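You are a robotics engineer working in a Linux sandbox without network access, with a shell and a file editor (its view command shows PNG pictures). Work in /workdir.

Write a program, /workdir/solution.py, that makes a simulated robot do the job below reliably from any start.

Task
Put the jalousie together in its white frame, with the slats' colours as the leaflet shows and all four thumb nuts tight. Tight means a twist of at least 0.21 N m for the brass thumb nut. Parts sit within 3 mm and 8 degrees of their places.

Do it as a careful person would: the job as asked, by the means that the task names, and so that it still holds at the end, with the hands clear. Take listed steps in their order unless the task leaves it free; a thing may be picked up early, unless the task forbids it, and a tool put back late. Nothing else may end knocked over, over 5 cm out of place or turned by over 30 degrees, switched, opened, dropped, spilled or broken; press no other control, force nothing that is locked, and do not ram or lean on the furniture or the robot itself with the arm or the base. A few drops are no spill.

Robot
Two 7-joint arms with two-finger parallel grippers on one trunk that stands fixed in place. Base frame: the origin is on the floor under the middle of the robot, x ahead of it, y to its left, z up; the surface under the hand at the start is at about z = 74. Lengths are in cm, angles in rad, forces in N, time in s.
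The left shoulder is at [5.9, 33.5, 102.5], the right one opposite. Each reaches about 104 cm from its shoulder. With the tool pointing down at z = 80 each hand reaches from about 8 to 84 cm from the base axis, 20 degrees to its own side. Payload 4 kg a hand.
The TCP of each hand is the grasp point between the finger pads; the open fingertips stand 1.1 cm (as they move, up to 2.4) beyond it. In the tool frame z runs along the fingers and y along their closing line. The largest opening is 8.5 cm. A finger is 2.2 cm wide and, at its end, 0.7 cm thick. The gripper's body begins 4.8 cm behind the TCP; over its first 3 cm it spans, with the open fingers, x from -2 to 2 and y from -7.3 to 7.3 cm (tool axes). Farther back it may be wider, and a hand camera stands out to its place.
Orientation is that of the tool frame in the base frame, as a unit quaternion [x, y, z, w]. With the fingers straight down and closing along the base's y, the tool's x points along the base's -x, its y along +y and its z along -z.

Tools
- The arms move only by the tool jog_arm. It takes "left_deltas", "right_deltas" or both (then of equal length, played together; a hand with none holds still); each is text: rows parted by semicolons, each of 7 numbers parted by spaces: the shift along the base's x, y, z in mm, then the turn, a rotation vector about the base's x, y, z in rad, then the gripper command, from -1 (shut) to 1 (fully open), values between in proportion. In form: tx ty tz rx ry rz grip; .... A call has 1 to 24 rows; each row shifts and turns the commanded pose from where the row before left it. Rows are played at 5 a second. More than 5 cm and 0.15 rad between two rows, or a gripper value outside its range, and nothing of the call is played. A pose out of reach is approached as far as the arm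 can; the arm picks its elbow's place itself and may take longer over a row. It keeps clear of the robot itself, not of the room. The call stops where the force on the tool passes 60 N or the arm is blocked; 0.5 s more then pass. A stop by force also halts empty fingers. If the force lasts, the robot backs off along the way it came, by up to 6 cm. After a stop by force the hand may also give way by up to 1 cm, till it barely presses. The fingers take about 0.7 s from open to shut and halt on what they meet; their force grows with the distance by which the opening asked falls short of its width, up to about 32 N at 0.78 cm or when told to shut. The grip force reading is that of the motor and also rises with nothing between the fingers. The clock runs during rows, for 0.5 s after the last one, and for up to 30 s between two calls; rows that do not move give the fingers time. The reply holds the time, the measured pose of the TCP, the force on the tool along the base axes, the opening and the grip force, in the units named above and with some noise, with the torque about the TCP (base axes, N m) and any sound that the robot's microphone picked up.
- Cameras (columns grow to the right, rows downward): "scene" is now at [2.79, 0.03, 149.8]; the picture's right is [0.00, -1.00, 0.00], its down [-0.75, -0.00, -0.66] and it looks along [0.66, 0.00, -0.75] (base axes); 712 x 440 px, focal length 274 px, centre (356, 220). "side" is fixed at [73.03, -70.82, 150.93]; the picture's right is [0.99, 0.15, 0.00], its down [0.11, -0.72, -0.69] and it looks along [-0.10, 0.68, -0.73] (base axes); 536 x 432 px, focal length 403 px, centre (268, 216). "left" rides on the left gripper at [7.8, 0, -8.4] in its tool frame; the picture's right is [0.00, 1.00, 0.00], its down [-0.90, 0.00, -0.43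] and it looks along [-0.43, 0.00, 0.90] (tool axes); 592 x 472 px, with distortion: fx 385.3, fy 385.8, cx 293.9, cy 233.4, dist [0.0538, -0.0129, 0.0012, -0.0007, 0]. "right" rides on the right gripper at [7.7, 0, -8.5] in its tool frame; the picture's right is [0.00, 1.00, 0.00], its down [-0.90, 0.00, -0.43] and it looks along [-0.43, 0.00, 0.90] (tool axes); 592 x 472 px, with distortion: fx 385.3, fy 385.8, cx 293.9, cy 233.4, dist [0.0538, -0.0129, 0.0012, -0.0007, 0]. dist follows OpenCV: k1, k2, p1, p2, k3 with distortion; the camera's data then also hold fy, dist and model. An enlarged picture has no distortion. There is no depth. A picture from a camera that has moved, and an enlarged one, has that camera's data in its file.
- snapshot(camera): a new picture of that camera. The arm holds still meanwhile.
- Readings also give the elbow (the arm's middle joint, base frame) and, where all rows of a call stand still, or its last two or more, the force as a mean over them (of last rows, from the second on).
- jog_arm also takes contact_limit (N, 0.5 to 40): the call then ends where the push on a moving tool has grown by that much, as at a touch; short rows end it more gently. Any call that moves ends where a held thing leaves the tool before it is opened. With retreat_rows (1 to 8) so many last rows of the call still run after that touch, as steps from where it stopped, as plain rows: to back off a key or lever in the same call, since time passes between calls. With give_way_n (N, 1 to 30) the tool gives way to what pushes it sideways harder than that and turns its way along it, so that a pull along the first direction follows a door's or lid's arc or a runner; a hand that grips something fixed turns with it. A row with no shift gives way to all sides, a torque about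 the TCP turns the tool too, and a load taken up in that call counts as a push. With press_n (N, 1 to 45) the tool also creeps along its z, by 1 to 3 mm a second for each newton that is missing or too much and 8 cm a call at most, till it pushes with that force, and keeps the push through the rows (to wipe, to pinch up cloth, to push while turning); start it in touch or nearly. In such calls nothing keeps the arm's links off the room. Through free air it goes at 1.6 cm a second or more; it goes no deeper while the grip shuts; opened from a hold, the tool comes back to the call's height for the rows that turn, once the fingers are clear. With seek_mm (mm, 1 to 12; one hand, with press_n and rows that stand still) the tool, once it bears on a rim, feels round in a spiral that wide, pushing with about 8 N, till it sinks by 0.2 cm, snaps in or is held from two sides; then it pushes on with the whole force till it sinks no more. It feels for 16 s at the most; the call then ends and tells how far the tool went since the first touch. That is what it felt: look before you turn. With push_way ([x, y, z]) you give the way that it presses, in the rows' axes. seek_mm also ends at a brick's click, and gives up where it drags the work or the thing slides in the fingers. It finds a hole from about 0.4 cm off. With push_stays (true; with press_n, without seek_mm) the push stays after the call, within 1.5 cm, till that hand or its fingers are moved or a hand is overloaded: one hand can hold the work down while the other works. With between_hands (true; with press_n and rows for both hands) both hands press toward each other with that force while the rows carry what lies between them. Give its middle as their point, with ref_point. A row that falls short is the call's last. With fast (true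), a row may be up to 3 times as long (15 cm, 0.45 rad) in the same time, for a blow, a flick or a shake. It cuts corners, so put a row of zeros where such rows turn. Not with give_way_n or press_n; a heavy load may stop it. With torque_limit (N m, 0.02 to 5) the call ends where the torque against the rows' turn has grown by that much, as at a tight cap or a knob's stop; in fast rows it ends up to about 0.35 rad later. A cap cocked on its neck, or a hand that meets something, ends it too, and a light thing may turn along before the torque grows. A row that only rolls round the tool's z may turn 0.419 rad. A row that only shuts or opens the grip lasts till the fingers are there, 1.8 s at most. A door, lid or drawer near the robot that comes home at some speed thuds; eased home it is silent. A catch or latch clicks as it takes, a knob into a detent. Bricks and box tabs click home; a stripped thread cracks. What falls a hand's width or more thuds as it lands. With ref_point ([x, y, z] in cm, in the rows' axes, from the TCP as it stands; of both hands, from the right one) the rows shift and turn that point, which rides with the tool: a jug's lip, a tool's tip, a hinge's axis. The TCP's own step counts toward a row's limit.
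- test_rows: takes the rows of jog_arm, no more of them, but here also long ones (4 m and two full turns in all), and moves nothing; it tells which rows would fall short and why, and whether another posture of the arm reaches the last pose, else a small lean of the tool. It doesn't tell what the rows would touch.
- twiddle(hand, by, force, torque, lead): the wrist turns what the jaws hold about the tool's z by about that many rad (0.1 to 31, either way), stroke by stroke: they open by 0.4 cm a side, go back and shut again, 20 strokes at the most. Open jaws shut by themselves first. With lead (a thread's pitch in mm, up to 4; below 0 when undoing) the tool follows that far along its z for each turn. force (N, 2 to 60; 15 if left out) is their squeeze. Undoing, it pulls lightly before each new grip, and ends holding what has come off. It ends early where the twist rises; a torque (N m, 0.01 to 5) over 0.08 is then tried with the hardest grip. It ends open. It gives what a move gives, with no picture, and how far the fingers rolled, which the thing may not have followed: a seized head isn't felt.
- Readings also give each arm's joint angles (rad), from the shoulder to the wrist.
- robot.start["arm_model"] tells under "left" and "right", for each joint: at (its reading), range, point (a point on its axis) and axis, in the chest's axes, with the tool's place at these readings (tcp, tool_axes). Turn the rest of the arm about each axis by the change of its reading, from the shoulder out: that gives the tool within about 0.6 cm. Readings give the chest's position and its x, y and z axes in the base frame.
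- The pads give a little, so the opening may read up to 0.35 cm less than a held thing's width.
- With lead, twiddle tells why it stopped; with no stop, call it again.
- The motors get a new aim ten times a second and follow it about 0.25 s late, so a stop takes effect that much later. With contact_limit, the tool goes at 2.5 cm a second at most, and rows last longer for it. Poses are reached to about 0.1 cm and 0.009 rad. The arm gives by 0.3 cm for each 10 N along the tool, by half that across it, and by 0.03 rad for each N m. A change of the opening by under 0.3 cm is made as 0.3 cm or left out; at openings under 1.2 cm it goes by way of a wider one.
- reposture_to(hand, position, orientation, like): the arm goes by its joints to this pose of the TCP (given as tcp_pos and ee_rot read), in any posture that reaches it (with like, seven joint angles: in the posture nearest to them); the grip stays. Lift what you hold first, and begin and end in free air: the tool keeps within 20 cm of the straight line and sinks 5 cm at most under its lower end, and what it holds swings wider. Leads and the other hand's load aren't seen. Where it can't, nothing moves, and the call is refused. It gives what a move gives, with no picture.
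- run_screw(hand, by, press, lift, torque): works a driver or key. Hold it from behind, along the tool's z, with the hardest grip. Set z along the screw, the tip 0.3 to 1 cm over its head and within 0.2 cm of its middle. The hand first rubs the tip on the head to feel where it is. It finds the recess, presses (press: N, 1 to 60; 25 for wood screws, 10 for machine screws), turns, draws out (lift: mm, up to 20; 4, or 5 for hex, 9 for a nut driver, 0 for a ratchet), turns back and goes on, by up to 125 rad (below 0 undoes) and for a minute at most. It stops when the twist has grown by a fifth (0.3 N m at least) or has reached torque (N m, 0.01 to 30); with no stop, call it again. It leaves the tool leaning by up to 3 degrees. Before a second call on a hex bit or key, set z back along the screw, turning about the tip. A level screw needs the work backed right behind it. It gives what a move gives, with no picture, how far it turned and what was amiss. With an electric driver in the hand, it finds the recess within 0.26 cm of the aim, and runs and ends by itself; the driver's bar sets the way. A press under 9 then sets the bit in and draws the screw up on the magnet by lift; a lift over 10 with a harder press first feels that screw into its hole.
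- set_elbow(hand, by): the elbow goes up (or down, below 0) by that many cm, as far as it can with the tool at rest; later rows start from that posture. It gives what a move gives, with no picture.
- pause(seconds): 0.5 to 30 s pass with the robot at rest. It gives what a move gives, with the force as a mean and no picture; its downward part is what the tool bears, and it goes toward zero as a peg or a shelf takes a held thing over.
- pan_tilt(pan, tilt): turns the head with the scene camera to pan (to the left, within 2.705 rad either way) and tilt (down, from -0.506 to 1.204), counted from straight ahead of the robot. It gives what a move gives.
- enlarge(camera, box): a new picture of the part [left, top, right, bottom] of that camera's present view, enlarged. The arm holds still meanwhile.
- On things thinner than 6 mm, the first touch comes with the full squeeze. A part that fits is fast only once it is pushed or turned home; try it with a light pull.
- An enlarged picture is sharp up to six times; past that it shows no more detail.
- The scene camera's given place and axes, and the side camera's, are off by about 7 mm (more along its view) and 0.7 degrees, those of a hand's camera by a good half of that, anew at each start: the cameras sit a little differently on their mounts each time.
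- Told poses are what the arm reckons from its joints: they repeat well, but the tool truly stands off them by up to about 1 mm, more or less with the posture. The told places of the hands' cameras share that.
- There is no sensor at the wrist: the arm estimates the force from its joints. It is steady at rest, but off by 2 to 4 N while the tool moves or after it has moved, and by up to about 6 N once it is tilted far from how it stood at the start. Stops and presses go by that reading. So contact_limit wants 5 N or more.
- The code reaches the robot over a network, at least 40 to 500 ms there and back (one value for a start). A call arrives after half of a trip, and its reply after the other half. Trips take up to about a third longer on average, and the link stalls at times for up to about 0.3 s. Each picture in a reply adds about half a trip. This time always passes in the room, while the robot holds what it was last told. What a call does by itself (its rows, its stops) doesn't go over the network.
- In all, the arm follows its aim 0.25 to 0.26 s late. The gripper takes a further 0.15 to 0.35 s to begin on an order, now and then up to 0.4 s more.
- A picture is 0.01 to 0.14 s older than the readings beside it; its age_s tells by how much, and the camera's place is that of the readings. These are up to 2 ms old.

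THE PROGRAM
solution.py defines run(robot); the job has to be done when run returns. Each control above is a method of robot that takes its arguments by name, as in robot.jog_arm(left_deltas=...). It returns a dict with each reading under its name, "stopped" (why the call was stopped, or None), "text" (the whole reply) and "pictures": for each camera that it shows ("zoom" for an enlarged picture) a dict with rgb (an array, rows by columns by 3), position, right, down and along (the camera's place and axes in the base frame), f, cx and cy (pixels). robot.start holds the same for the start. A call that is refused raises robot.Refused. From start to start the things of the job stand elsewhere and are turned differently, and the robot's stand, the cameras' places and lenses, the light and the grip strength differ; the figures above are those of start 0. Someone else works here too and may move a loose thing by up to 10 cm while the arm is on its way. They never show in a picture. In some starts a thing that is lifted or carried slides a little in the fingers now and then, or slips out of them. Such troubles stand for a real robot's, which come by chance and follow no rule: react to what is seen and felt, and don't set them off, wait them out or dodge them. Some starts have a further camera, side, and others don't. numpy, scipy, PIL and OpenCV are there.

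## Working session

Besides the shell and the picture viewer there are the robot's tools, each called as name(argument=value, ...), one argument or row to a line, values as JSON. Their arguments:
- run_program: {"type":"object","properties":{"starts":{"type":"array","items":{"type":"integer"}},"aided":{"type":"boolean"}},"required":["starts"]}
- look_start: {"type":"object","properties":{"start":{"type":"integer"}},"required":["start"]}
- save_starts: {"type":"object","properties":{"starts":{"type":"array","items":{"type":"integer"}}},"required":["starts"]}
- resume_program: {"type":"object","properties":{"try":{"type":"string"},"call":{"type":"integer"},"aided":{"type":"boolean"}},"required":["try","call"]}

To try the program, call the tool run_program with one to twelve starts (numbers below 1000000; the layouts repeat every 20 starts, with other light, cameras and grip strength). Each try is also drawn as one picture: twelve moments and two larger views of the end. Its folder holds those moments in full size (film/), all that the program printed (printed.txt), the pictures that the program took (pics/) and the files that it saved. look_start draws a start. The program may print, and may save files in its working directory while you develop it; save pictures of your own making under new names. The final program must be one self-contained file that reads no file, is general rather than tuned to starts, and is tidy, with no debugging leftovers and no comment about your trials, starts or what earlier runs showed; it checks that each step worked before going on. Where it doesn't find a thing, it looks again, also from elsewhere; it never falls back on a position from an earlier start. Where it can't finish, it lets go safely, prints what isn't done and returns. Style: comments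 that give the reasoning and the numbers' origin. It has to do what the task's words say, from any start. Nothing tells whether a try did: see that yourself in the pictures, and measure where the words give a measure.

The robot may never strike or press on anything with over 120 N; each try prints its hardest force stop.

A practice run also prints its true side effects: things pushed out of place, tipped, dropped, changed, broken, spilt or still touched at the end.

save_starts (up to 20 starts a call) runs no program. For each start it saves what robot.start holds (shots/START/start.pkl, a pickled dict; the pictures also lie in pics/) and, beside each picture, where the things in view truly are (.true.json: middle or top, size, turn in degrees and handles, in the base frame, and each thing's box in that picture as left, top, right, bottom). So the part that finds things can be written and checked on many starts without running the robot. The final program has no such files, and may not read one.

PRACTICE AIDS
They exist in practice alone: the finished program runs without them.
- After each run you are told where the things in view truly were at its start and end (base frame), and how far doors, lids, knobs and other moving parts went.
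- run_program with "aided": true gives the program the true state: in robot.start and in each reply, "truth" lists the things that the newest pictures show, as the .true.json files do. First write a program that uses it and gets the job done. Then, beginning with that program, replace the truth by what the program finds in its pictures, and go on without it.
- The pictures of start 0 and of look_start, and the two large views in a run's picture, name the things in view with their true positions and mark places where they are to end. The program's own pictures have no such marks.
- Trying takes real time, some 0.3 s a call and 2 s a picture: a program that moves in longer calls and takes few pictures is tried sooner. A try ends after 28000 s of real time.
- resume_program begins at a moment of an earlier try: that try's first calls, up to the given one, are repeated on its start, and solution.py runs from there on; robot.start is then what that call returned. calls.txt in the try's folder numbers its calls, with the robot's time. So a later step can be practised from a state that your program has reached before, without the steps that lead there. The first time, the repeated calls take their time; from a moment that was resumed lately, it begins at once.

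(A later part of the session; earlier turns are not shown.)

```bash
cd /workdir && cat src/d_bench.py && head -12 src/c_arm.py
```

```text
# -------------------------------------------------------------------- the bench and the ways

@functools.lru_cache(None)
def swept_hand(opening, width):
    """Points on the hand as it comes in along its axis and then closes."""
    return np.vstack([gripper(round(width, 1)).skin] + [gripper(round(opening, 1)).skin - d * UP for d in (0, 1.5, 3.5, HOVER)])


# poses: those that the part goes through at this goal, the one where it is let go first.
Goal = namedtuple("Goal", "cost poses")
Plan = namedtuple("Plan", "cost arm grip flip skew goal")


class Bench:
    """What is known to stand on the table, and how the arms get about among it."""

    CELL, MAP_FROM = 0.5, np.array([-30.0, -60.0])      # the map of the table, in the frame's axes

    def __init__(self, robot):
        self.link = Link(robot)
        self.left, self.right = self.arms = Arm(self.link, "left"), Arm(self.link, "right")
        self.frame = self.bare = None
        self.table = 74.0       # as told, until the frame's height is measured
        self.fixtures = []
        self.slats = [Part(SLAT, colour) for colour in ("yellow", "teal") for _ in range(4)]
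        self.battens = [Part(BATTEN, "white") for _ in range(2)]
        self.nuts = [Part(NUT, "yellow") for _ in range(4)]

    def other(self, arm):
        return self.right if arm is self.left else self.left

    def part_solids(self, but=None, colour=None, sure=False):
        return [solid for part in self.slats + self.battens + self.nuts
                if part is not but and part.pose is not None and colour in (None, part.colour) and part.sure >= sure
                for solid in part.kind.shape.placed(part.pose)]

    def solids(self, but=None):
        return self.fixtures + FRAME.placed(self.frame) + self.part_solids(but)

    def before_leaflets(self, points):
        """How far points are in front of the leaflets. These stand 4 cm behind the frame and are
        26.5 cm high; some lean back, and one that is turned about leans out over its foot."""
        local = apply(inverse(self.frame), points)
        height = local[..., 2] + FRAME_HEIGHT
        return np.maximum(13 + np.clip(0.73 * (26.5 - height), 0, 0.5 * np.abs(height)) - local[..., 0], height - 27)

    def room(self, points, solids, enough=3.0):
        """The least distance of points from the table, the leaflets and the solids, up to enough."""
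        least = min(enough, points[:, 2].min() - self.table, self.before_leaflets(points).min())
        points = points[points[:, 2] < max(solid.centre[2] + min(solid.radius, 8) for solid in solids) + enough]
        low, high = points.min(0, initial=FAR), points.max(0, initial=-FAR)
        for solid in solids:
            if np.linalg.norm(np.clip(solid.centre, low, high) - solid.centre) < solid.radius + least and least > 0:
                least = min(least, solid.distance(points).min())
        return least

    def bare_around(self, points):
        """The radius of bare table under each point."""
        cells = (apply(inverse(self.frame), points)[..., :2] - self.MAP_FROM) / self.CELL
        return ndimage.map_coordinates(self.bare, np.moveaxis(cells, -1, 0), order=1)

    def spots(self, part, near):
        """Poses for a part to rest in on bare table in front of the frame, the best first."""
        places = np.array([(x, y, -FRAME_HEIGHT) for x in np.arange(-22, -9, 0.5) for y in range(-32, 40, 2)])
        half = part.kind.shape.corners[:, 0].max()
        footprints = apply(self.frame, places[:, None] + np.linspace(-half, half, 9)[:, None] * (0, 1, 0))
        bare = self.bare_around(footprints).min(1)
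        # Beyond 6.5 cm, room to topple without leaving the table, a short carry counts for more.
        merit = np.minimum(bare, 6.5) - 0.04 * np.linalg.norm(footprints[:, 4] - near, axis=1)
        chosen = []
        for i in np.argsort(-merit):
            if bare[i] > 3 and all(np.linalg.norm(places[i] - places[j]) > 3.5 for j in chosen):
                chosen.append(i)
                t = self.frame @ pose(places[i]) @ turn("z", 90) @ shift(z=-part.kind.shape.corners[:, 2].min())
                if self.room(apply(t, part.kind.shape.skin) + 1.5 * UP, self.solids(part)) > 1.4:
                    yield t

    def cheapest(self, arm, tools, costs, grip, solids, bound):
        """Of the rows of tool poses, the cheapest that the arm reaches without touching: cost, index."""
        strain = np.maximum(arm.strain(tools), arm.strain(tools @ back(4))).max(1)
        totals, best = np.where(strain < 5, costs + strain, np.inf), None
        for i in np.argsort(totals):
            if totals[i] >= bound:
                break
            points = np.vstack([apply(t, swept_hand(grip.opening, grip.width)) for t in tools[i]])
            room = self.room(points, solids, 0.6)
            if room > 0.07:
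                # Things that aren't modelled, like another kit's, can only stand where the table isn't bare.
                low = points[points[:, 2] < self.table + 3]
                total = totals[i] + 4 * (0.6 - room) + (np.mean(self.bare_around(low) < 0.5) if len(low) else 0)
                if total < bound:
                    bound, best = total, i
        return bound, best

    def plan(self, part, start, goals, grips, arms, extra=(), skews=(0,)):
        """The cheapest arm and grip that take the part from the pose start and bring it to a goal."""
        solids, best, bound = self.solids(part) + list(extra), None, 30
        ends, end_costs = np.array([goal.poses for goal in goals]), np.array([goal.cost for goal in goals])
        for arm, grip in sorted(itertools.product(arms, grips), key=lambda choice: choice[1].cost):
            # Jaws that come a little askew set the part straight as they close, but push it about.
            tips = shift(z=fingertip(grip.width) - 0.5)
            picks = [(flip, tips @ turn("x", a) @ inverse(tips), abs(a) / 2) for flip in part.kind.flips for a in skews]
            tools = np.array([[start @ flip @ grip.tool @ skew] for flip, skew, _ in picks])
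            cost, pick = self.cheapest(arm, tools, grip.cost + np.array([p[2] for p in picks]), grip, solids, bound)
            if pick is not None:
                release = grip._replace(opening=min(grip.opening, grip.width + (0.65 if grip.width < 1 else 1.2)))
                cost, end = self.cheapest(arm, ends @ grip.tool, cost + end_costs, release, solids, bound)
                if end is not None:
                    best, bound = Plan(cost, arm, grip, *picks[pick][:2], goals[end]), cost
        return best

    def routes(self, arm, end):
        """Corners of clear ways to the tool pose end, the lowest first: what slips has less far to fall."""
        start, solids = arm.aim, self.solids() + self.other(arm).solids()
        cloud = gripper(round(max(arm.gap, arm.asked), 1)).skin
        if arm.held:
            cloud, margin, floor = np.vstack([cloud, apply(arm.grasp, arm.held.kind.shape.skin)]), 0.9, 0
        else:
            margin, floor = 2.5, self.table + 13       # high enough for the things that aren't modelled
        margin = min(self.room(apply(t, cloud), solids, margin) for t in (start, end)) - 0.05
        ahead = self.frame[:3, 0]
        front = min(start[:3, 3] @ ahead, end[:3, 3] @ ahead)
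        for rise in (0, 0.7, 1.5, 2.5, 3.5, 5, 7, 10, 14):
            level = max(floor, min(start[2, 3], end[2, 3])) + rise
            a, b = arm.raised(start, level), arm.raised(end, level)
            # Straight across, or drawn toward the robot first: out of the rack, or away from the leaflets.
            for via in [()] + [[moved(t, (front - more - t[:3, 3] @ ahead) * ahead) for t in (a, b)] for more in (0, 8)[:1 + (not arm.held)]]:
                corners = [a, *via, b, end]
                poses = np.array(trace([start] + corners, 1.0 if arm.held else 2.5))
                points = (cloud @ poses[:, :3, :3].swapaxes(1, 2) + poses[:, None, :3, 3]).reshape(-1, 3)
                if arm.strain(poses).max() < max(12, arm.strain(start) + 1) and self.room(points, solids, margin) >= margin:
                    yield corners

    def travel(self, arm, end):
        for corners in itertools.islice(self.routes(arm, end), 4):
            if arm.can_follow(trace([arm.aim] + corners, 4.0)):
                return arm.move(*corners, pace=3.0 if arm.held else 4.5)
        # The present posture is in the way: change it well above the table and clear of the leaflets.
        start, above = (arm.raised(moved(t, -max(0, 18 - self.before_leaflets(t[:3, 3])) * self.frame[:3, 0]),
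                                   self.table + 20) for t in (arm.aim, end))
        arm.move(arm.raised(arm.aim, min(arm.aim[2, 3] + 5, start[2, 3])), start)
        arm.swing_to(above)
        for corners in itertools.islice(self.routes(arm, end), 1):
            return arm.move(*corners, pace=3.0)
        raise Trouble("no clear way for the %s arm" % arm.name)

    def park(self, *arms):
        for arm in arms:
            if apart(arm.aim, arm.home)[0] > 2:
                self.travel(arm, arm.home)
                arm.swing_to(arm.home)


# ------------------------------------------------------------------------------------- arms

class Trouble(Exception):
    """A step went wrong; a fresh look and another try may mend it."""


DOWN = turn("x", 180)       # the tool pointing down, with its camera on the far side
WIDE = 8.5                  # the largest opening
HOVER = 7.0                 # this far back along the tool, the hand camera has a grip point mid-picture
```

```bash
cd /workdir && cat src/e_find.py
```

```text
# ---------------------------------------------------------------------------------- finding

VIEW_ATTITUDES = np.array([attitude(yaw, lean, roll) for yaw in range(-80, 81, 20)
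                           for lean in range(0, 51, 10) for roll in (0, 17, -17, 35, -35)])


class Finder(Bench):
    """Calibrates the cameras and finds the parts."""

    def __init__(self, robot):
        super().__init__(robot)
        self.mounts = {camera: np.eye(4) for camera in ("scene", "left", "right")}
        self.overview = None

    def view(self, picture, camera):
        return View(picture, self.mounts[camera], self.left.solids() + self.right.solids())

    def snap(self, camera):
        return self.view(self.link.call("snapshot", camera=camera)["pictures"][camera], camera)

    def zoom(self, point, half_width):
        """The scene camera's picture of so many cm to each side of a point; sharp up to six times."""
        whole = np.array([self.overview.width, self.overview.height])
        size = whole * np.clip(2 * half_width * self.overview.scale(point) / whole[0], 1 / 6, 1)
        corner = np.clip(self.overview.project(point)[0] - size / 2, 0, whole - size)
        reply = self.link.call("enlarge", camera="scene", box=[int(round(v)) for v in (*corner, *corner + size)])
        return self.view(reply["pictures"]["zoom"], "scene")

    def viewpoint(self, arm, point, distance, wish, unlike=()):
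        """Cost and tool pose for a look at point, near the attitude wished and unlike the given views."""
        tools = VIEW_ATTITUDES.copy()
        cameras = tools @ arm.camera
        tools[:, :3, 3] = point - distance * cameras[:, :3, 2] - cameras[:, :3, 3]
        costs = arm.strain(tools) + np.array([apart(t, wish)[1] for t in VIEW_ATTITUDES]) / 15
        for view in unlike:     # two views fix a thing's depth if they are 25 degrees apart
            costs += np.maximum(0, 25 - angle(cameras[:, :3, 2], point - view.eye)) / 3
        solids = self.solids()
        for i in np.argsort(costs)[:np.count_nonzero(costs < 14)]:
            points = apply(tools[i], gripper(WIDE).skin)
            if self.room(points, solids) > 2.5 and points[:, 2].min() > self.table + 7.5:
                return costs[i], tools[i]
        return np.inf, None

    def look(self, arm, point, distance, wish=attitude(lean=20), unlike=()):
        tool = self.viewpoint(arm, point, distance, wish, unlike)[1]
        if tool is None:
            raise Trouble("the %s hand can't look there" % arm.name)
        self.park(self.other(arm))
        arm.asked = WIDE        # open fingers hide the least
        self.travel(arm, tool)
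        return self.snap(arm.name)

    def look_twice(self, point, distance):
        """Two views of a point by the hand that gets there best."""
        arm = min(self.arms, key=lambda a: self.viewpoint(a, point, distance, attitude(lean=20))[0]
                  - 0.03 * a.side * (point[1] - self.frame[1, 3]))
        first = self.look(arm, point, distance)
        return [first, self.look(arm, point, distance, attitude(lean=20, roll=-25 * arm.side), [first])]

    # The frame and the cameras.

    def frame_in(self, view, guess, reach):
        """The frame's pose as this one view has it, within reach cm of the guess; None if it isn't there."""
        guess = Fit([view], FRAME_OUTLINE, "white").search(grid_of(guess, reach, reach, 0.5, (-2, 0, 2)), 0.5, keep=4)[0]
        fit = Fit([view], FRAME, "white")
        # A camera is off most along its view, and the row of slots has false fits near the true one.
        found = max((fit.adjust(moved(guess, share * (guess[:3, 3] - view.eye)), (1,) * 6, reaches=(0.5, 0.3, 0.2, 0.12, 0.07, 0.04))
                     for share in (0, -0.025, 0.025)), key=fit.quality)
        return found if min(fit.quality(found)) > 0.72 else None

    def find_frame(self):
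        """Search all the table within the arms' reach; returns the close view and the frame's pose in it."""
        for tilt in (0.9, 1.05, 0.75):
            self.link.call("pan_tilt", pan=0, tilt=tilt)
            self.link.call("pause", seconds=0.5)
            self.overview = self.snap("scene")
            seeds = grid_of(shift(62, 0, self.table + FRAME_HEIGHT), 28, 40, 1.5, range(-32, 33, 8))
            for guess in Fit([self.overview], FRAME_OUTLINE, "white").search(seeds, 1.5, level=True, keep=6)[:3]:
                view = self.zoom(guess[:3, 3], 20)
                found = self.frame_in(view, guess, 1)
                if found is not None:
                    self.frame = guess
                    return view, found
        raise Trouble("the frame isn't to be seen")

    def calibrate(self):
        """Fix the frame's pose and the three cameras' mounts from several views of the frame."""
        scene, in_scene = self.find_frame()
        start, sightings = self.frame, []
        # Turns about all three axes show a mount's shift; a sideways move alone shows its roll.
        for arm, count in ((self.right, 5), (self.left, 3)):
            views = []
            for y, yaw, lean, roll in ((-6, 0, 20, 0), (6, 0, 20, 0), (0, 20, 20, 35), (0, 80, 40, 0), (0, -20, 0, 0))[:count]:
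                view = self.look(arm, apply(start, (-2, -arm.side * y, 0)), 27, attitude(-arm.side * yaw, lean, -arm.side * roll))
                found = self.frame_in(view, start, 3)
                if found is not None:
                    views.append((view.told, apply(inverse(view.pose) @ found, FRAME.corners[::12])))
            if len(views) < count - 1:
                raise Trouble("the %s camera doesn't see the frame" % arm.name)
            sightings.append(views)

        def unpack(x):
            return stepped(start, np.r_[x[:3], 0, 0, x[3]]), twist(x[4:].reshape(2, 6))

        def misses(x):
            frame, mounts = unpack(x)
            # A view's corners are off together by about 0.5 mm; a mount by 5 mm and 0.4 degrees.
            return np.concatenate([(apply(inverse(told @ mount) @ frame, FRAME.corners[::12]) - seen).ravel() / (0.05 * np.sqrt(len(seen)))
                                   for views, mount in zip(sightings, mounts) for told, seen in views]
                                  + [x[4:] / np.tile(np.repeat([0.5, 0.007], 3), 2)])

        self.frame, (self.mounts["right"], self.mounts["left"]) = unpack(least_squares(misses, np.zeros(16), x_scale="jac").x)
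        self.mounts["scene"] = inverse(scene.told) @ self.frame @ inverse(in_scene) @ scene.pose
        self.table = self.frame[2, 3] - FRAME_HEIGHT
        self.fixtures = BRACKETS.placed(self.frame @ shift(z=-FRAME_HEIGHT))

    def register(self, view, extra=()):
        """Correct a view's place by the frame in it: the arm is up to 1 mm off, and the frame has play."""
        fit = Fit([view], FRAME, "white", self.fixtures + self.part_solids() + list(extra))
        seen = fit.adjust(self.frame, (0.12, 0.12, 0.08, 0.15, 0.15, 0.3))
        if fit.quality(seen)[0] > 0.6:
            view.pose = self.frame @ inverse(seen) @ view.pose
        return view

    def follow_frame(self):
        """Measure the frame anew, with the arms away: any push may use up its 1 mm of play."""
        self.park(*self.arms)
        fit = Fit([self.zoom(self.frame[:3, 3], 20)], FRAME, "white", self.fixtures + self.part_solids())
        found = fit.adjust(self.frame, (0.2, 0.2, 0.001, 0.001, 0.001, 0.6), level=True, reaches=(0.3, 0.2, 0.12, 0.07))
        if fit.quality(found)[0] > 0.6:
            for part in self.slats + self.battens + self.nuts:
                if part.fitted:
                    part.pose = found @ inverse(self.frame) @ part.pose
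            self.frame = found

    def read_leaflet(self):
        """The slats' colours from the right, off the view from above: the largest patch of just those two."""
        for y, half_width in ((12, 28), (32, 28), (-12, 28), (0, 50)):
            view = self.zoom(apply(self.frame, (20, y, 6)), half_width)
            r, g, b = np.moveaxis(view.image, -1, 0) + 4
            teal, yellow = (r < 0.75 * g) & (b > 0.7 * g), (b < 0.65 * r) & (g > 0.6 * r) & (g < r)
            to_cm = view.scale(apply(self.frame, (20, y, 6)))
            patch = cv2.morphologyEx((teal | yellow).astype(np.uint8), cv2.MORPH_CLOSE, np.ones((int(0.3 * to_cm) + 1,) * 2))
            patch = cv2.morphologyEx(patch, cv2.MORPH_OPEN, np.ones((int(2.5 * to_cm),) * 2))
            count, labels, stats, centres = cv2.connectedComponentsWithStats(patch)
            for i in 1 + np.argsort(-stats[1:, cv2.CC_STAT_AREA]):
                row = int(centres[i, 1])
                columns = np.flatnonzero(labels[row] == i)
                behind = self.before_leaflets(view.at_height(centres[i], self.table)) < -3
                if behind and len(columns) > 24:
                    shares = [teal[row - 2:row + 3, stripe].mean() for stripe in np.array_split(columns[::-1], 8)]
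                    if sum(share > 0.6 for share in shares) == 4 and sum(share < 0.4 for share in shares) == 4:
                        return ["teal" if share > 0.5 else "yellow" for share in shares]
        raise Trouble("the leaflet can't be read")

    def map_table(self):
        """With the arms away, note where the table shows its plain grey."""
        self.follow_frame()
        self.overview = view = self.snap("scene")
        cells = np.stack(np.meshgrid(np.arange(92), np.arange(220), indexing="ij"), -1) * self.CELL + self.MAP_FROM
        points = apply(self.frame, np.dstack([cells, np.full(cells.shape[:2], -FRAME_HEIGHT)]))
        pixels = view.project(points)[0].astype(np.float32)
        colours = np.log(cv2.remap(view.image, pixels[..., 0], pixels[..., 1], cv2.INTER_LINEAR) + 4)
        change = colours - np.median(colours[(np.abs(cells - (-13, 0)) < (3, 20)).all(-1)], axis=0)
        plain = (np.ptp(change, axis=-1) < 0.18) & (np.abs(change.mean(-1) + 0.1) < 0.4)
        self.bare = ndimage.distance_transform_edt(np.pad(ndimage.median_filter(plain, 3), 1))[1:-1, 1:-1] * self.CELL

    # The loose parts.

    def fit(self, part, views):
        twins = self.part_solids(part, part.colour) + (FRAME.placed(self.frame) if part.colour == "white" else [])
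        return Fit(views, part.kind.shape, part.colour, self.solids(part), twins)

    def detect(self, part, views, seeds, reach, level=False, least=0.62, expected=None):
        """The part's best pose from these seeds; None if the pictures don't bear it out.

        An expected pose wins a near tie: a bar whose ends are out of sight fits anywhere along itself.
        """
        fit = self.fit(part, views)
        slack = (0.3, 0.3, 0.1 if len(views) > 1 else 0.02, 0.3, 0.3, 4) if level else (0.3, 0.3, 0.3, 6, 6, 6)
        found = list(fit.search(seeds, reach, level)[:4])
        if part.kind is NUT and not level:      # from afar its hexagon looks the same either way up
            found += [t @ shift(z=0.7) @ DOWN for t in found[:2]]
        found = [fit.adjust(t, slack, level, (0.12, 0.07, 0.04)) for t in found]
        found = np.array(found + ([] if expected is None else [fit.adjust(expected, slack, level)]))
        scores = fit.score(found[:, None], fit.maps(0.04, found[0, :3, 3]))[:, 0]
        best = found[-1 if expected is not None and scores[-1] > 0.88 * scores.max() else scores.argmax()]
        edges, colour = fit.quality(best)
        # Two things can't be in one place, but a mere guess doesn't count against a close look.
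        others = self.part_solids(part, sure=part.kind is not NUT)
        inside = min([0] + [solid.distance(apply(best, part.kind.shape.face)).min() for solid in others])
        return best if edges > least and colour > 0.5 and inside > -0.25 else None

    def best_of(self, part, views, poses, slack):
        """Which of a few possible poses (families x members) the part has, refined; None if it has none."""
        fit = self.fit(part, views)
        scores = fit.score(poses, fit.maps(0.1, poses[0, 0, :3, 3]))
        found = fit.adjust(poses.reshape(-1, 4, 4)[scores.argmax()], slack, reaches=(0.12, 0.07, 0.04))
        return found if min(fit.quality(found)) > 0.55 else None

    def blobs(self, view, part):
        """Patches of the part's colour that no known thing explains, the likeliest first.

        Each comes as points along its pixels' rays, from just over what lies behind to 4.5 cm before it.
        """
        fit = self.fit(part, [view])
        pixels = np.stack(np.meshgrid(np.arange(view.width), np.arange(view.height)), -1)
        rays = view.rays(pixels)
        depth = np.minimum(view.depths(self.solids(part)), (self.table - view.eye[2]) / np.minimum(rays[..., 2], -0.05))
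        behind = view.eye + rays * depth[..., None]
        to_cm = view.focal[0] / np.median(depth)
        mask = (fit.tints[0] > 0) & (self.before_leaflets(behind) > 0.3) & (view.depths(view.blind) == FAR)
        mask &= np.abs(apply(inverse(self.frame), behind)[..., :2]).max(-1) < 56
        mask = cv2.morphologyEx(mask.astype(np.uint8), cv2.MORPH_OPEN, np.ones((int(0.35 * to_cm) + 1,) * 2))
        count, labels, stats, centres = cv2.connectedComponentsWithStats(mask)
        areas = stats[:, cv2.CC_STAT_AREA] / to_cm ** 2
        whole = part.kind.shape.area.sum() / 4      # a convex body's mean outline
        found = []
        for i in sorted(np.flatnonzero(areas[1:] > part.kind.least) + 1, key=lambda i: abs(np.log(areas[i] / whole))):
            rows, columns = np.nonzero(labels == i)
            # A thing's middle is most likely near the middle of its patch.
            order = np.argsort(np.hypot(columns - centres[i, 0], rows - centres[i, 1]))
            some = order[(np.linspace(0, 0.95, 24) ** 2 * len(order)).astype(int)]
            ways, ground = unit(rays[rows[some], columns[some]]), behind[rows[some], columns[some]]
            found.append(np.vstack([ground - d * ways for d in ((1.2, 0.5, 2.0) if part.kind is NUT else (2.0, 0.6, 3.2, 4.5))]))
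        return found

    def examine(self, part, places):
        """Look closely where the part's middle may be, and fit it in any orientation."""
        try:
            views = self.look_twice(np.median(places, axis=0), part.kind.viewing)
        except Trouble:
            return False
        seeds = np.array([pose(place) for place in places]) @ part.kind.turns[:, None]
        part.pose = self.detect(part, views, seeds, part.kind.reach)
        part.sure = part.pose is not None
        return part.sure

    def lookouts(self, part):
        """Views to search in: the scene camera's, then a hand's from above, first where it was last."""
        places = [apply(self.frame, (-4, y, -2)) for y in (0, 28, -30)]
        if part.last_place is not None:
            places.sort(key=lambda place: np.linalg.norm(place - part.last_place))
            places.insert(0, part.last_place)
        for place in places:
            self.park(*self.arms)
            yield self.zoom(place, 22)
        for place in places:
            yield self.look(self.left if place[1] > self.frame[1, 3] else self.right, place, 33)

    def locate(self, part):
        """Make sure of the part's pose, searching for it if need be."""
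        if part.sure:
            return
        if part.pose is not None:
            near = part.pose[:3, 3] + part.kind.reach * np.array(list(itertools.product((0, -1, 1), repeat=3)))
            part.lose()
            if self.examine(part, near):
                return
        for view in self.lookouts(part):
            for places in self.blobs(view, part)[:2]:
                if self.examine(part, places):
                    return
        raise Trouble("a %s %s isn't to be found" % (part.colour if part.kind is SLAT else "loose", part.kind.name))

    def find_stock(self, parts, height, fixture):
        """Find parts that wait side by side, pointing away from the robot, and place their fixture."""
        self.park(*self.arms)
        kind, middles = parts[0].kind, []
        scene = self.zoom(apply(self.frame, (-3, 0, -2)), 52)
        level = pose((*self.frame[:2, 3], self.table + height), self.frame[:3, :3])
        for part in parts[::4]:
            seeds = grid_of(level, 14, 48, 0.7, (-12, -6, 0, 6, 12))
            middles.append(self.fit(part, [scene]).search(seeds, 0.7, level=True, keep=8)[0])
        middle = pose(np.mean([t[:3, 3] for t in middles], axis=0), middles[0][:3, :3])
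        views = self.look_twice(middle[:3, 3], kind.viewing + 2)
        for part in parts:
            part.pose = self.detect(part, views, grid_of(middle, 2.5, 18, 0.4, (-3, 0, 3)), 0.4, level=True, least=0.5)
            part.sure = part.pose is not None
        found = [part.pose for part in parts if part.sure]
        if found:
            self.fixtures += fixture.placed(pose((*np.mean(found, axis=0)[:2, 3], self.table), found[0][:3, :3]))

    def spot_nuts(self):
        """Rough poses of the loose nuts from the scene camera; anyone may have moved them since the last look."""
        self.follow_frame()
        missing = [nut for nut in self.nuts if not nut.fitted]
        for nut in missing:
            nut.lose()
        for y in (-30, 0, 28):
            if not missing:
                break
            view = self.zoom(apply(self.frame, (-4, y, -3)), 21)
            for places in self.blobs(view, missing[0])[:7]:
                while missing:      # nuts that touch make one patch
                    seeds = np.array([pose(place) for place in places]) @ NUT.turns[::2, None]
                    found = self.detect(missing[0], [view], seeds, 0.5, least=0.75)
                    if found is None:
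                        break
                    # One view leaves the distance open: the nut is as far off as it can be without sinking in.
                    ray, solids = unit(found[:3, 3] - view.eye), self.fixtures + FRAME.placed(self.frame) + self.part_solids(sure=True)
                    for distance in np.arange(-1.5, 3, 0.15):
                        t = moved(found, distance * ray)
                        if self.room(apply(t, NUT.shape.corners), solids, 0.1) < 0.05:
                            break
                    if any(nut.pose is not None and apart(nut.pose, t)[0] < 1.6 for nut in self.nuts):
                        break
                    missing.pop(0).pose = t
```

```bash
cd /workdir && sed -n 1,270p src/f_job.py
```

```text
# --------------------------------------------------------------------------------- handling

def tool_for(arm, t):
    """The tool pose that puts the held part at t."""
    return t @ inverse(arm.grasp)


class Handler(Finder):
    """Takes parts, changes the grip on them, and lowers them into their places."""

    def skews(self, part):
        """The angles by which the jaws may come askew. A part in a slot or comb would jam there."""
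        points = apply(part.pose, part.kind.shape.skin)
        captive = min(solid.distance(points).min() for solid in self.fixtures + FRAME.placed(self.frame)) < -0.3
        return (0,) if captive else (0, 14, -14)

    def close_on(self, arm, part, plan):
        """Come in over the part, have a last look, and shut the jaws on it."""
        hold = plan.grip.tool @ plan.skew
        expected = part.pose = part.pose @ plan.flip
        arm.asked = plan.grip.opening
        self.travel(arm, expected @ hold @ back(HOVER))
        found = self.detect(part, [self.snap(arm.name)], grid_of(expected, 0.9, 0.9, 0.3, (0, -6, 6)), 0.3, level=True, least=0.5, expected=expected)
        if found is None:
            part.lose()
            raise Trouble("the %s isn't where it was" % part.kind.name)
        part.pose = part.nearest_flip(found, expected)
        if apart(part.pose, expected)[0] > 0.6 or apart(part.pose, expected)[1] > 8:
            part.sure = False
            raise Trouble("the %s has moved" % part.kind.name)
        part.sure = False
        target = part.pose @ hold
        arm.move(target @ back(2))
        arm.settle(target @ back(2))
        if arm.feel(target, pace=0.35) > 0.25:
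            raise Trouble("the fingers met something beside the %s" % part.kind.name)
        arm.jaws(0)
        if not -0.45 < arm.gap - plan.grip.width < 0.45:
            part.lose()
            raise Trouble("the jaws missed the %s" % part.kind.name)
        # The jaws centre the part and square it to their faces; the rest stays as it lay.
        grasp, tips = inverse(arm.pose) @ part.pose, shift(z=fingertip(arm.gap) - 0.5)
        across = grasp[:3, :3] @ plan.grip.tool[:3, 1]
        grasp = tips @ twist(np.r_[0, 0, 0, np.cross(across, (0, 1, 0))]) @ inverse(tips) @ grasp
        grasp[1, 3] = 0
        arm.held, arm.grasp, arm.width, part.pose = part, grasp, arm.gap, None

    def lift(self, arm):
        """Draw the held part up between its neighbours, in the plane of the jaws, until it is free."""
        across, solids = arm.aim[:3, 1], self.solids()
        way = unit(UP - across * across[2])
        for height in (1.2, 1.7, 2.2, 3, 4, 5, 6.5):
            above = moved(arm.aim, height * way)
            if self.room(apply(above @ arm.grasp, arm.held.kind.shape.skin), solids) > 0.9:
                break
        if arm.feel(above, limit=20, pace=0.5) > 0.5:
            part = arm.let_go()
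            arm.jaws(arm.width + 1.2)
            raise Trouble("the %s is stuck" % part.kind.name)

    def take(self, part, plan):
        self.park(self.other(plan.arm))
        self.close_on(plan.arm, part, plan)
        self.lift(plan.arm)

    def release(self, arm, more=1.2):
        part = arm.let_go()
        arm.jaws(arm.width + more)
        arm.move(arm.aim @ back(2), pace=0.7)
        arm.move(arm.aim @ back(HOVER - 3))
        return part

    def set_down(self, arm, rest):
        """Lower the held part until the table bears it, and let go."""
        self.travel(arm, moved(tool_for(arm, rest), 1.3 * UP))
        short = arm.feel(moved(tool_for(arm, rest), -0.15 * UP), limit=6)
        part = self.release(arm)
        # A slat stands as it was put; anything else may have been put down on a tilt, to fall flat.
        part.sure = part.kind is SLAT and abs(rest[2, 2]) > 0.999 and short < 0.5
        if part.sure:
            part.pose = pose((*part.pose[:2, 3], rest[2, 3]), rest[:3, :3])

    def rests(self, part, spots, tilts):
        """Goals on the spots (each with its price), with the part turned from upright by one of the tilts."""
        goals = []
        for (price, spot), yaw, tilt in itertools.product(spots, range(0, 360, 30 if part.kind is NUT else 180), tilts):
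            t = spot @ turn("z", yaw) @ tilt
            lowest = apply(t, part.kind.shape.corners)[:, 2].min()
            goals.append(Goal(price + angle(tilt[:3, 2], tilts[0][:3, 2]) / 9, [moved(t, (self.table - lowest) * UP)]))
        return goals

    def hand_over(self, slat, spots):
        """Take a lying slat by its edges and pass it to the other hand, which takes its faces."""
        rests = self.rests(slat, spots, SLAT_RESTS)
        for (_, spot), giver in itertools.product(spots, sorted(self.arms, key=lambda a: -a.side * slat.pose[1, 3])):
            # Both hands lean 45 degrees to their own sides, with the slat between them over the spot.
            station = pose((*spot[:2, 3] + self.frame[:2, 0], self.table + 6), self.frame[:3, :3]) @ turn("x", 45 * giver.side)
            first = self.plan(slat, slat.pose, [Goal(0, [station @ flip]) for flip in BAR_FLIPS], EDGE_GRIPS,
                              [giver], skews=self.skews(slat))
            if first:
                hand = gripper(first.grip.opening).placed(first.goal.poses[0] @ first.grip.tool)
                if self.plan(slat, station, rests, FACE_GRIPS, [self.other(giver)], hand):
                    break
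        else:
            return None
        self.take(slat, first)
        self.travel(giver, tool_for(giver, first.goal.poses[0]))
        self.gauge(giver)
        slat.pose = giver.pose @ giver.grasp
        second = self.plan(slat, slat.pose, rests, FACE_GRIPS, [self.other(giver)], gripper(first.grip.opening).placed(giver.pose))
        if not second:
            raise Trouble("the other hand can't take the slat")
        self.close_on(second.arm, slat, second)
        giver.held = None
        giver.jaws(first.grip.opening)
        giver.move(giver.aim @ back(HOVER), pace=1.5)
        self.park(giver)
        return second

    def take_aside(self, part, spots):
        """Take the part so that it can be put down on a spot: upright, else nearer to that, else as it lies."""
        def take(grips, tilts):
            plan = self.plan(part, part.pose, self.rests(part, spots, tilts), grips, self.arms, skews=self.skews(part))
            if plan:
                self.take(part, plan)
            return plan

        lying = [tilt_of(part.pose)]
        if part.kind is SLAT:
            return (take(FACE_GRIPS, SLAT_RESTS) or self.hand_over(part, spots)
                    or take(FACE_GRIPS + EDGE_GRIPS, lying @ BAR_FLIPS))
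        if part.kind is BATTEN:
            return take(BATTEN_GRIPS + SIDE_GRIPS, BATTEN_RESTS) or take(BATTEN_GRIPS + SIDE_GRIPS, lying @ BAR_FLIPS)
        return (take(ANY_NUT_GRIPS, NUT_RESTS) or (part.pose[2, 2] < -0.4 and take(ANY_NUT_GRIPS, NUT_SIDE_RESTS))
                or take(ANY_NUT_GRIPS, lying @ NUT.flips))

    def fetch(self, part, goals, grips, arms):
        """Get the part into a hand that can bring it to a goal, by way of the table if need be."""
        for _ in range(5):
            self.locate(part)
            plan = self.plan(part, part.pose, goals, grips, arms)
            if plan:
                self.take(part, plan)
                return plan
            halfway = (part.pose[:3, 3] + goals[0].poses[0][:3, 3]) / 2
            onward = [(self.plan(part, t, goals, grips, arms), t) for t in itertools.islice(self.spots(part, halfway), 10)]
            spots = sorted([(plan.cost + 0.2 * rank, t) for rank, (plan, t) in enumerate(onward) if plan],
                           key=lambda spot: spot[0])[:3]
            if not spots:
                raise Trouble("there is no free spot to change the grip on the " + part.kind.name)
            plan = self.take_aside(part, spots)
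            if not plan:
                part.sure, part.blocked = False, part.blocked + 1
                raise Trouble("the %s lies where no grip fits" % part.kind.name)
            self.set_down(plan.arm, plan.goal.poses[0])
        raise Trouble("the %s doesn't come to lie right" % part.kind.name)

    def gauge(self, arm):
        """Measure the held part anew: it may have slid, though only along the jaws' faces.

        Returns the drift: the motion from where the frame is booked to where this arm now finds it.
        """
        part, guess = arm.held, arm.pose @ arm.grasp
        views = [self.snap(arm.name)]
        if part.kind is not NUT:    # the hand's camera sees one end of a bar only; the hand hides a nut from the head
            views.append(self.zoom(guess[:3, 3], part.kind.shape.corners.max() + 6))
        reckoned = views[0].pose
        fit = self.fit(part, [self.register(view, part.kind.shape.placed(guess)) for view in views])
        drift = reckoned @ inverse(views[0].pose)
        tool = inverse(drift) @ arm.pose
        guess = tool @ arm.grasp
        flat = np.abs(arm.grasp[1, :3]) < 0.5
        slack = np.r_[np.where(flat, 0.2, 0.08), np.where(flat, 0.4, 2.0)]
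        slides = np.array([[tool @ shift(x, 0, z + 1.5) @ turn("y", a) @ back(1.5) @ arm.grasp for x in np.arange(-1.2, 1.3, 0.3)
                            for z in np.arange(-0.3, 1.3, 0.3)] for a in np.arange(-21, 22, 3)])
        found = np.array([fit.adjust(t, slack) for t in (guess, *fit.search(slides, 0.3, keep=6)[:2])])
        scores = fit.score(found[:, None], fit.maps(0.04, guess[:3, 3]))[:, 0]
        best = found[0 if scores[0] > scores.max() - 0.03 else scores.argmax()]
        if fit.quality(best)[0] < 0.5:
            raise Trouble("the %s can't be made out in the hand" % part.kind.name)
        arm.grasp = inverse(tool) @ part.nearest_flip(best, guess)
        return drift

    def lower_in(self, arm, goal, way, depth, enough, offsets):
        """Lower the held part along way to goal, depth cm past first contact; enough cm show that it is in."""
        def tool(at, offset=0):
            return drift @ tool_for(arm, moved(goal, (at - depth) * way + offset))

        drift = np.eye(4)
        self.travel(arm, tool(-1.8))
        for attempt, offset in enumerate(offsets):
            if attempt % 3 == 0:
                drift = self.gauge(arm)
                if arm.strain(tool(depth)) > 8 or self.room(apply(tool(depth), gripper(round(arm.width, 1)).skin), self.solids()) <= 0:
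                    raise Trouble("the %s has slid too far in the fingers" % arm.held.kind.name)
            offset = self.frame[:3, :3] @ (*offset, 0)
            arm.settle(tool(-0.5, offset))
            if depth - arm.feel(tool(depth, offset)) > enough:
                return
            arm.move(tool(-0.9, offset), pace=1.0)
        raise Trouble("the %s doesn't go in" % arm.held.kind.name)

    def check_seat(self, arm, part, seat):
        """Measure a bar that has been let go over its seat; tells by how much its worst corner is off."""
        views = [self.snap(arm.name), self.zoom(seat[:3, 3], part.kind.shape.corners.max() + 8)]
        part.pose = None
        views = [self.register(view, part.kind.shape.placed(seat)) for view in views]
        # In its guides a bar can only hang too high, at one end or both.
        hangs = [[seat @ shift(z=z) @ turn("y", a) for z in np.arange(0, 3.3, 0.15)] for a in np.arange(-14, 15)]
        part.pose = self.best_of(part, views, np.array(hangs), (0.02, 0.02, 0.2, 0.1, 1.5, 0.1))
        part.sure = part.pose is not None
        if not part.sure:
            part.last_place = seat[:3, 3]
            raise Trouble("the %s isn't to be seen in its place" % part.kind.name)
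        corners = np.linalg.norm(apply(part.pose, part.kind.shape.corners) - apply(seat, part.kind.shape.corners), axis=1)
        return max(apart(part.pose, seat)[0], corners.max() - 0.15)

    def push_home(self, arm, part, seat):
        """Press a bar that hangs in its guides down with the shut fingertips, toward its higher end."""
        top, half = part.kind.shape.corners[:, 2].max(), part.kind.shape.corners[:, 0].max()
        local = inverse(seat) @ part.pose
        along = np.clip(local[2, 0] * 30, -0.6, 0.6) * half
        tips = Grip(None, 0, 0, 0)
        tools = np.array([[seat @ shift(along, 0.2, top) @ attitude(yaw, lean, roll) @ back(fingertip(0) + 0.3)]
                          for yaw in (0, 180) for lean in (15, 30, 45) for roll in (0, 12, -12)])
        best = self.cheapest(arm, tools, np.zeros(len(tools)), tips, self.solids(part), 30)[1]
        if best is None:
            raise Trouble("the %s can't be pushed home" % part.kind.name)
        arm.asked = 0
        above = moved(tools[best, 0], seat[:3, 2] * (local[2, 3] + along * local[2, 0] + 1.5))
        self.travel(arm, above)
        arm.feel(moved(tools[best, 0], -0.4 * seat[:3, 2]), limit=10, pace=0.3)
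        arm.move(above, above @ back(4))

    def put_aside(self, arm):
        """Put the held part on a free spot, upright if the grip allows it."""
        part = arm.held
        self.lift(arm)
        spots = list(enumerate(itertools.islice(self.spots(part, arm.pose[:3, 3]), 3)))
        tilts = np.array([np.eye(4), turn("x", 90), tilt_of(arm.pose @ arm.grasp)])[:, None] @ part.kind.flips
        goals = self.rests(part, spots, tilts.reshape(-1, 4, 4))
        if goals:
            poses, costs = np.array([goal.poses for goal in goals]), np.abs([goal.poses[0][2, 2] for goal in goals])
            best = self.cheapest(arm, tool_for(arm, poses), 10 * (1 - costs), Grip(None, arm.width, arm.width + 1.2, 0), self.solids(), 30)[1]
            if best is not None:
                self.set_down(arm, poses[best, 0])

    def stand_down(self):
        """Put down whatever is held, and take both arms away."""
        for arm in self.arms:
            if arm.held:
                try:
                    self.put_aside(arm)
                except Trouble as why:
                    print("while putting a part aside:", why)
            if arm.held:        # no spot: lower it onto whatever is under it
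                arm.feel(moved(arm.pose, (self.table + 2 - arm.pose[2, 3]) * UP), pace=0.3)
                self.release(arm)
            elif arm.asked < arm.gap - 0.1:
                arm.jaws(arm.gap + 1.2)
            if arm.pose[2, 3] < self.table + 12:
                arm.play(trace([arm.aim, arm.aim @ back(4)], 1.0))
            self.park(arm)


# ---------------------------------------------------------------------------------- the job

TIGHT = 0.21        # N m, as the task asks
```

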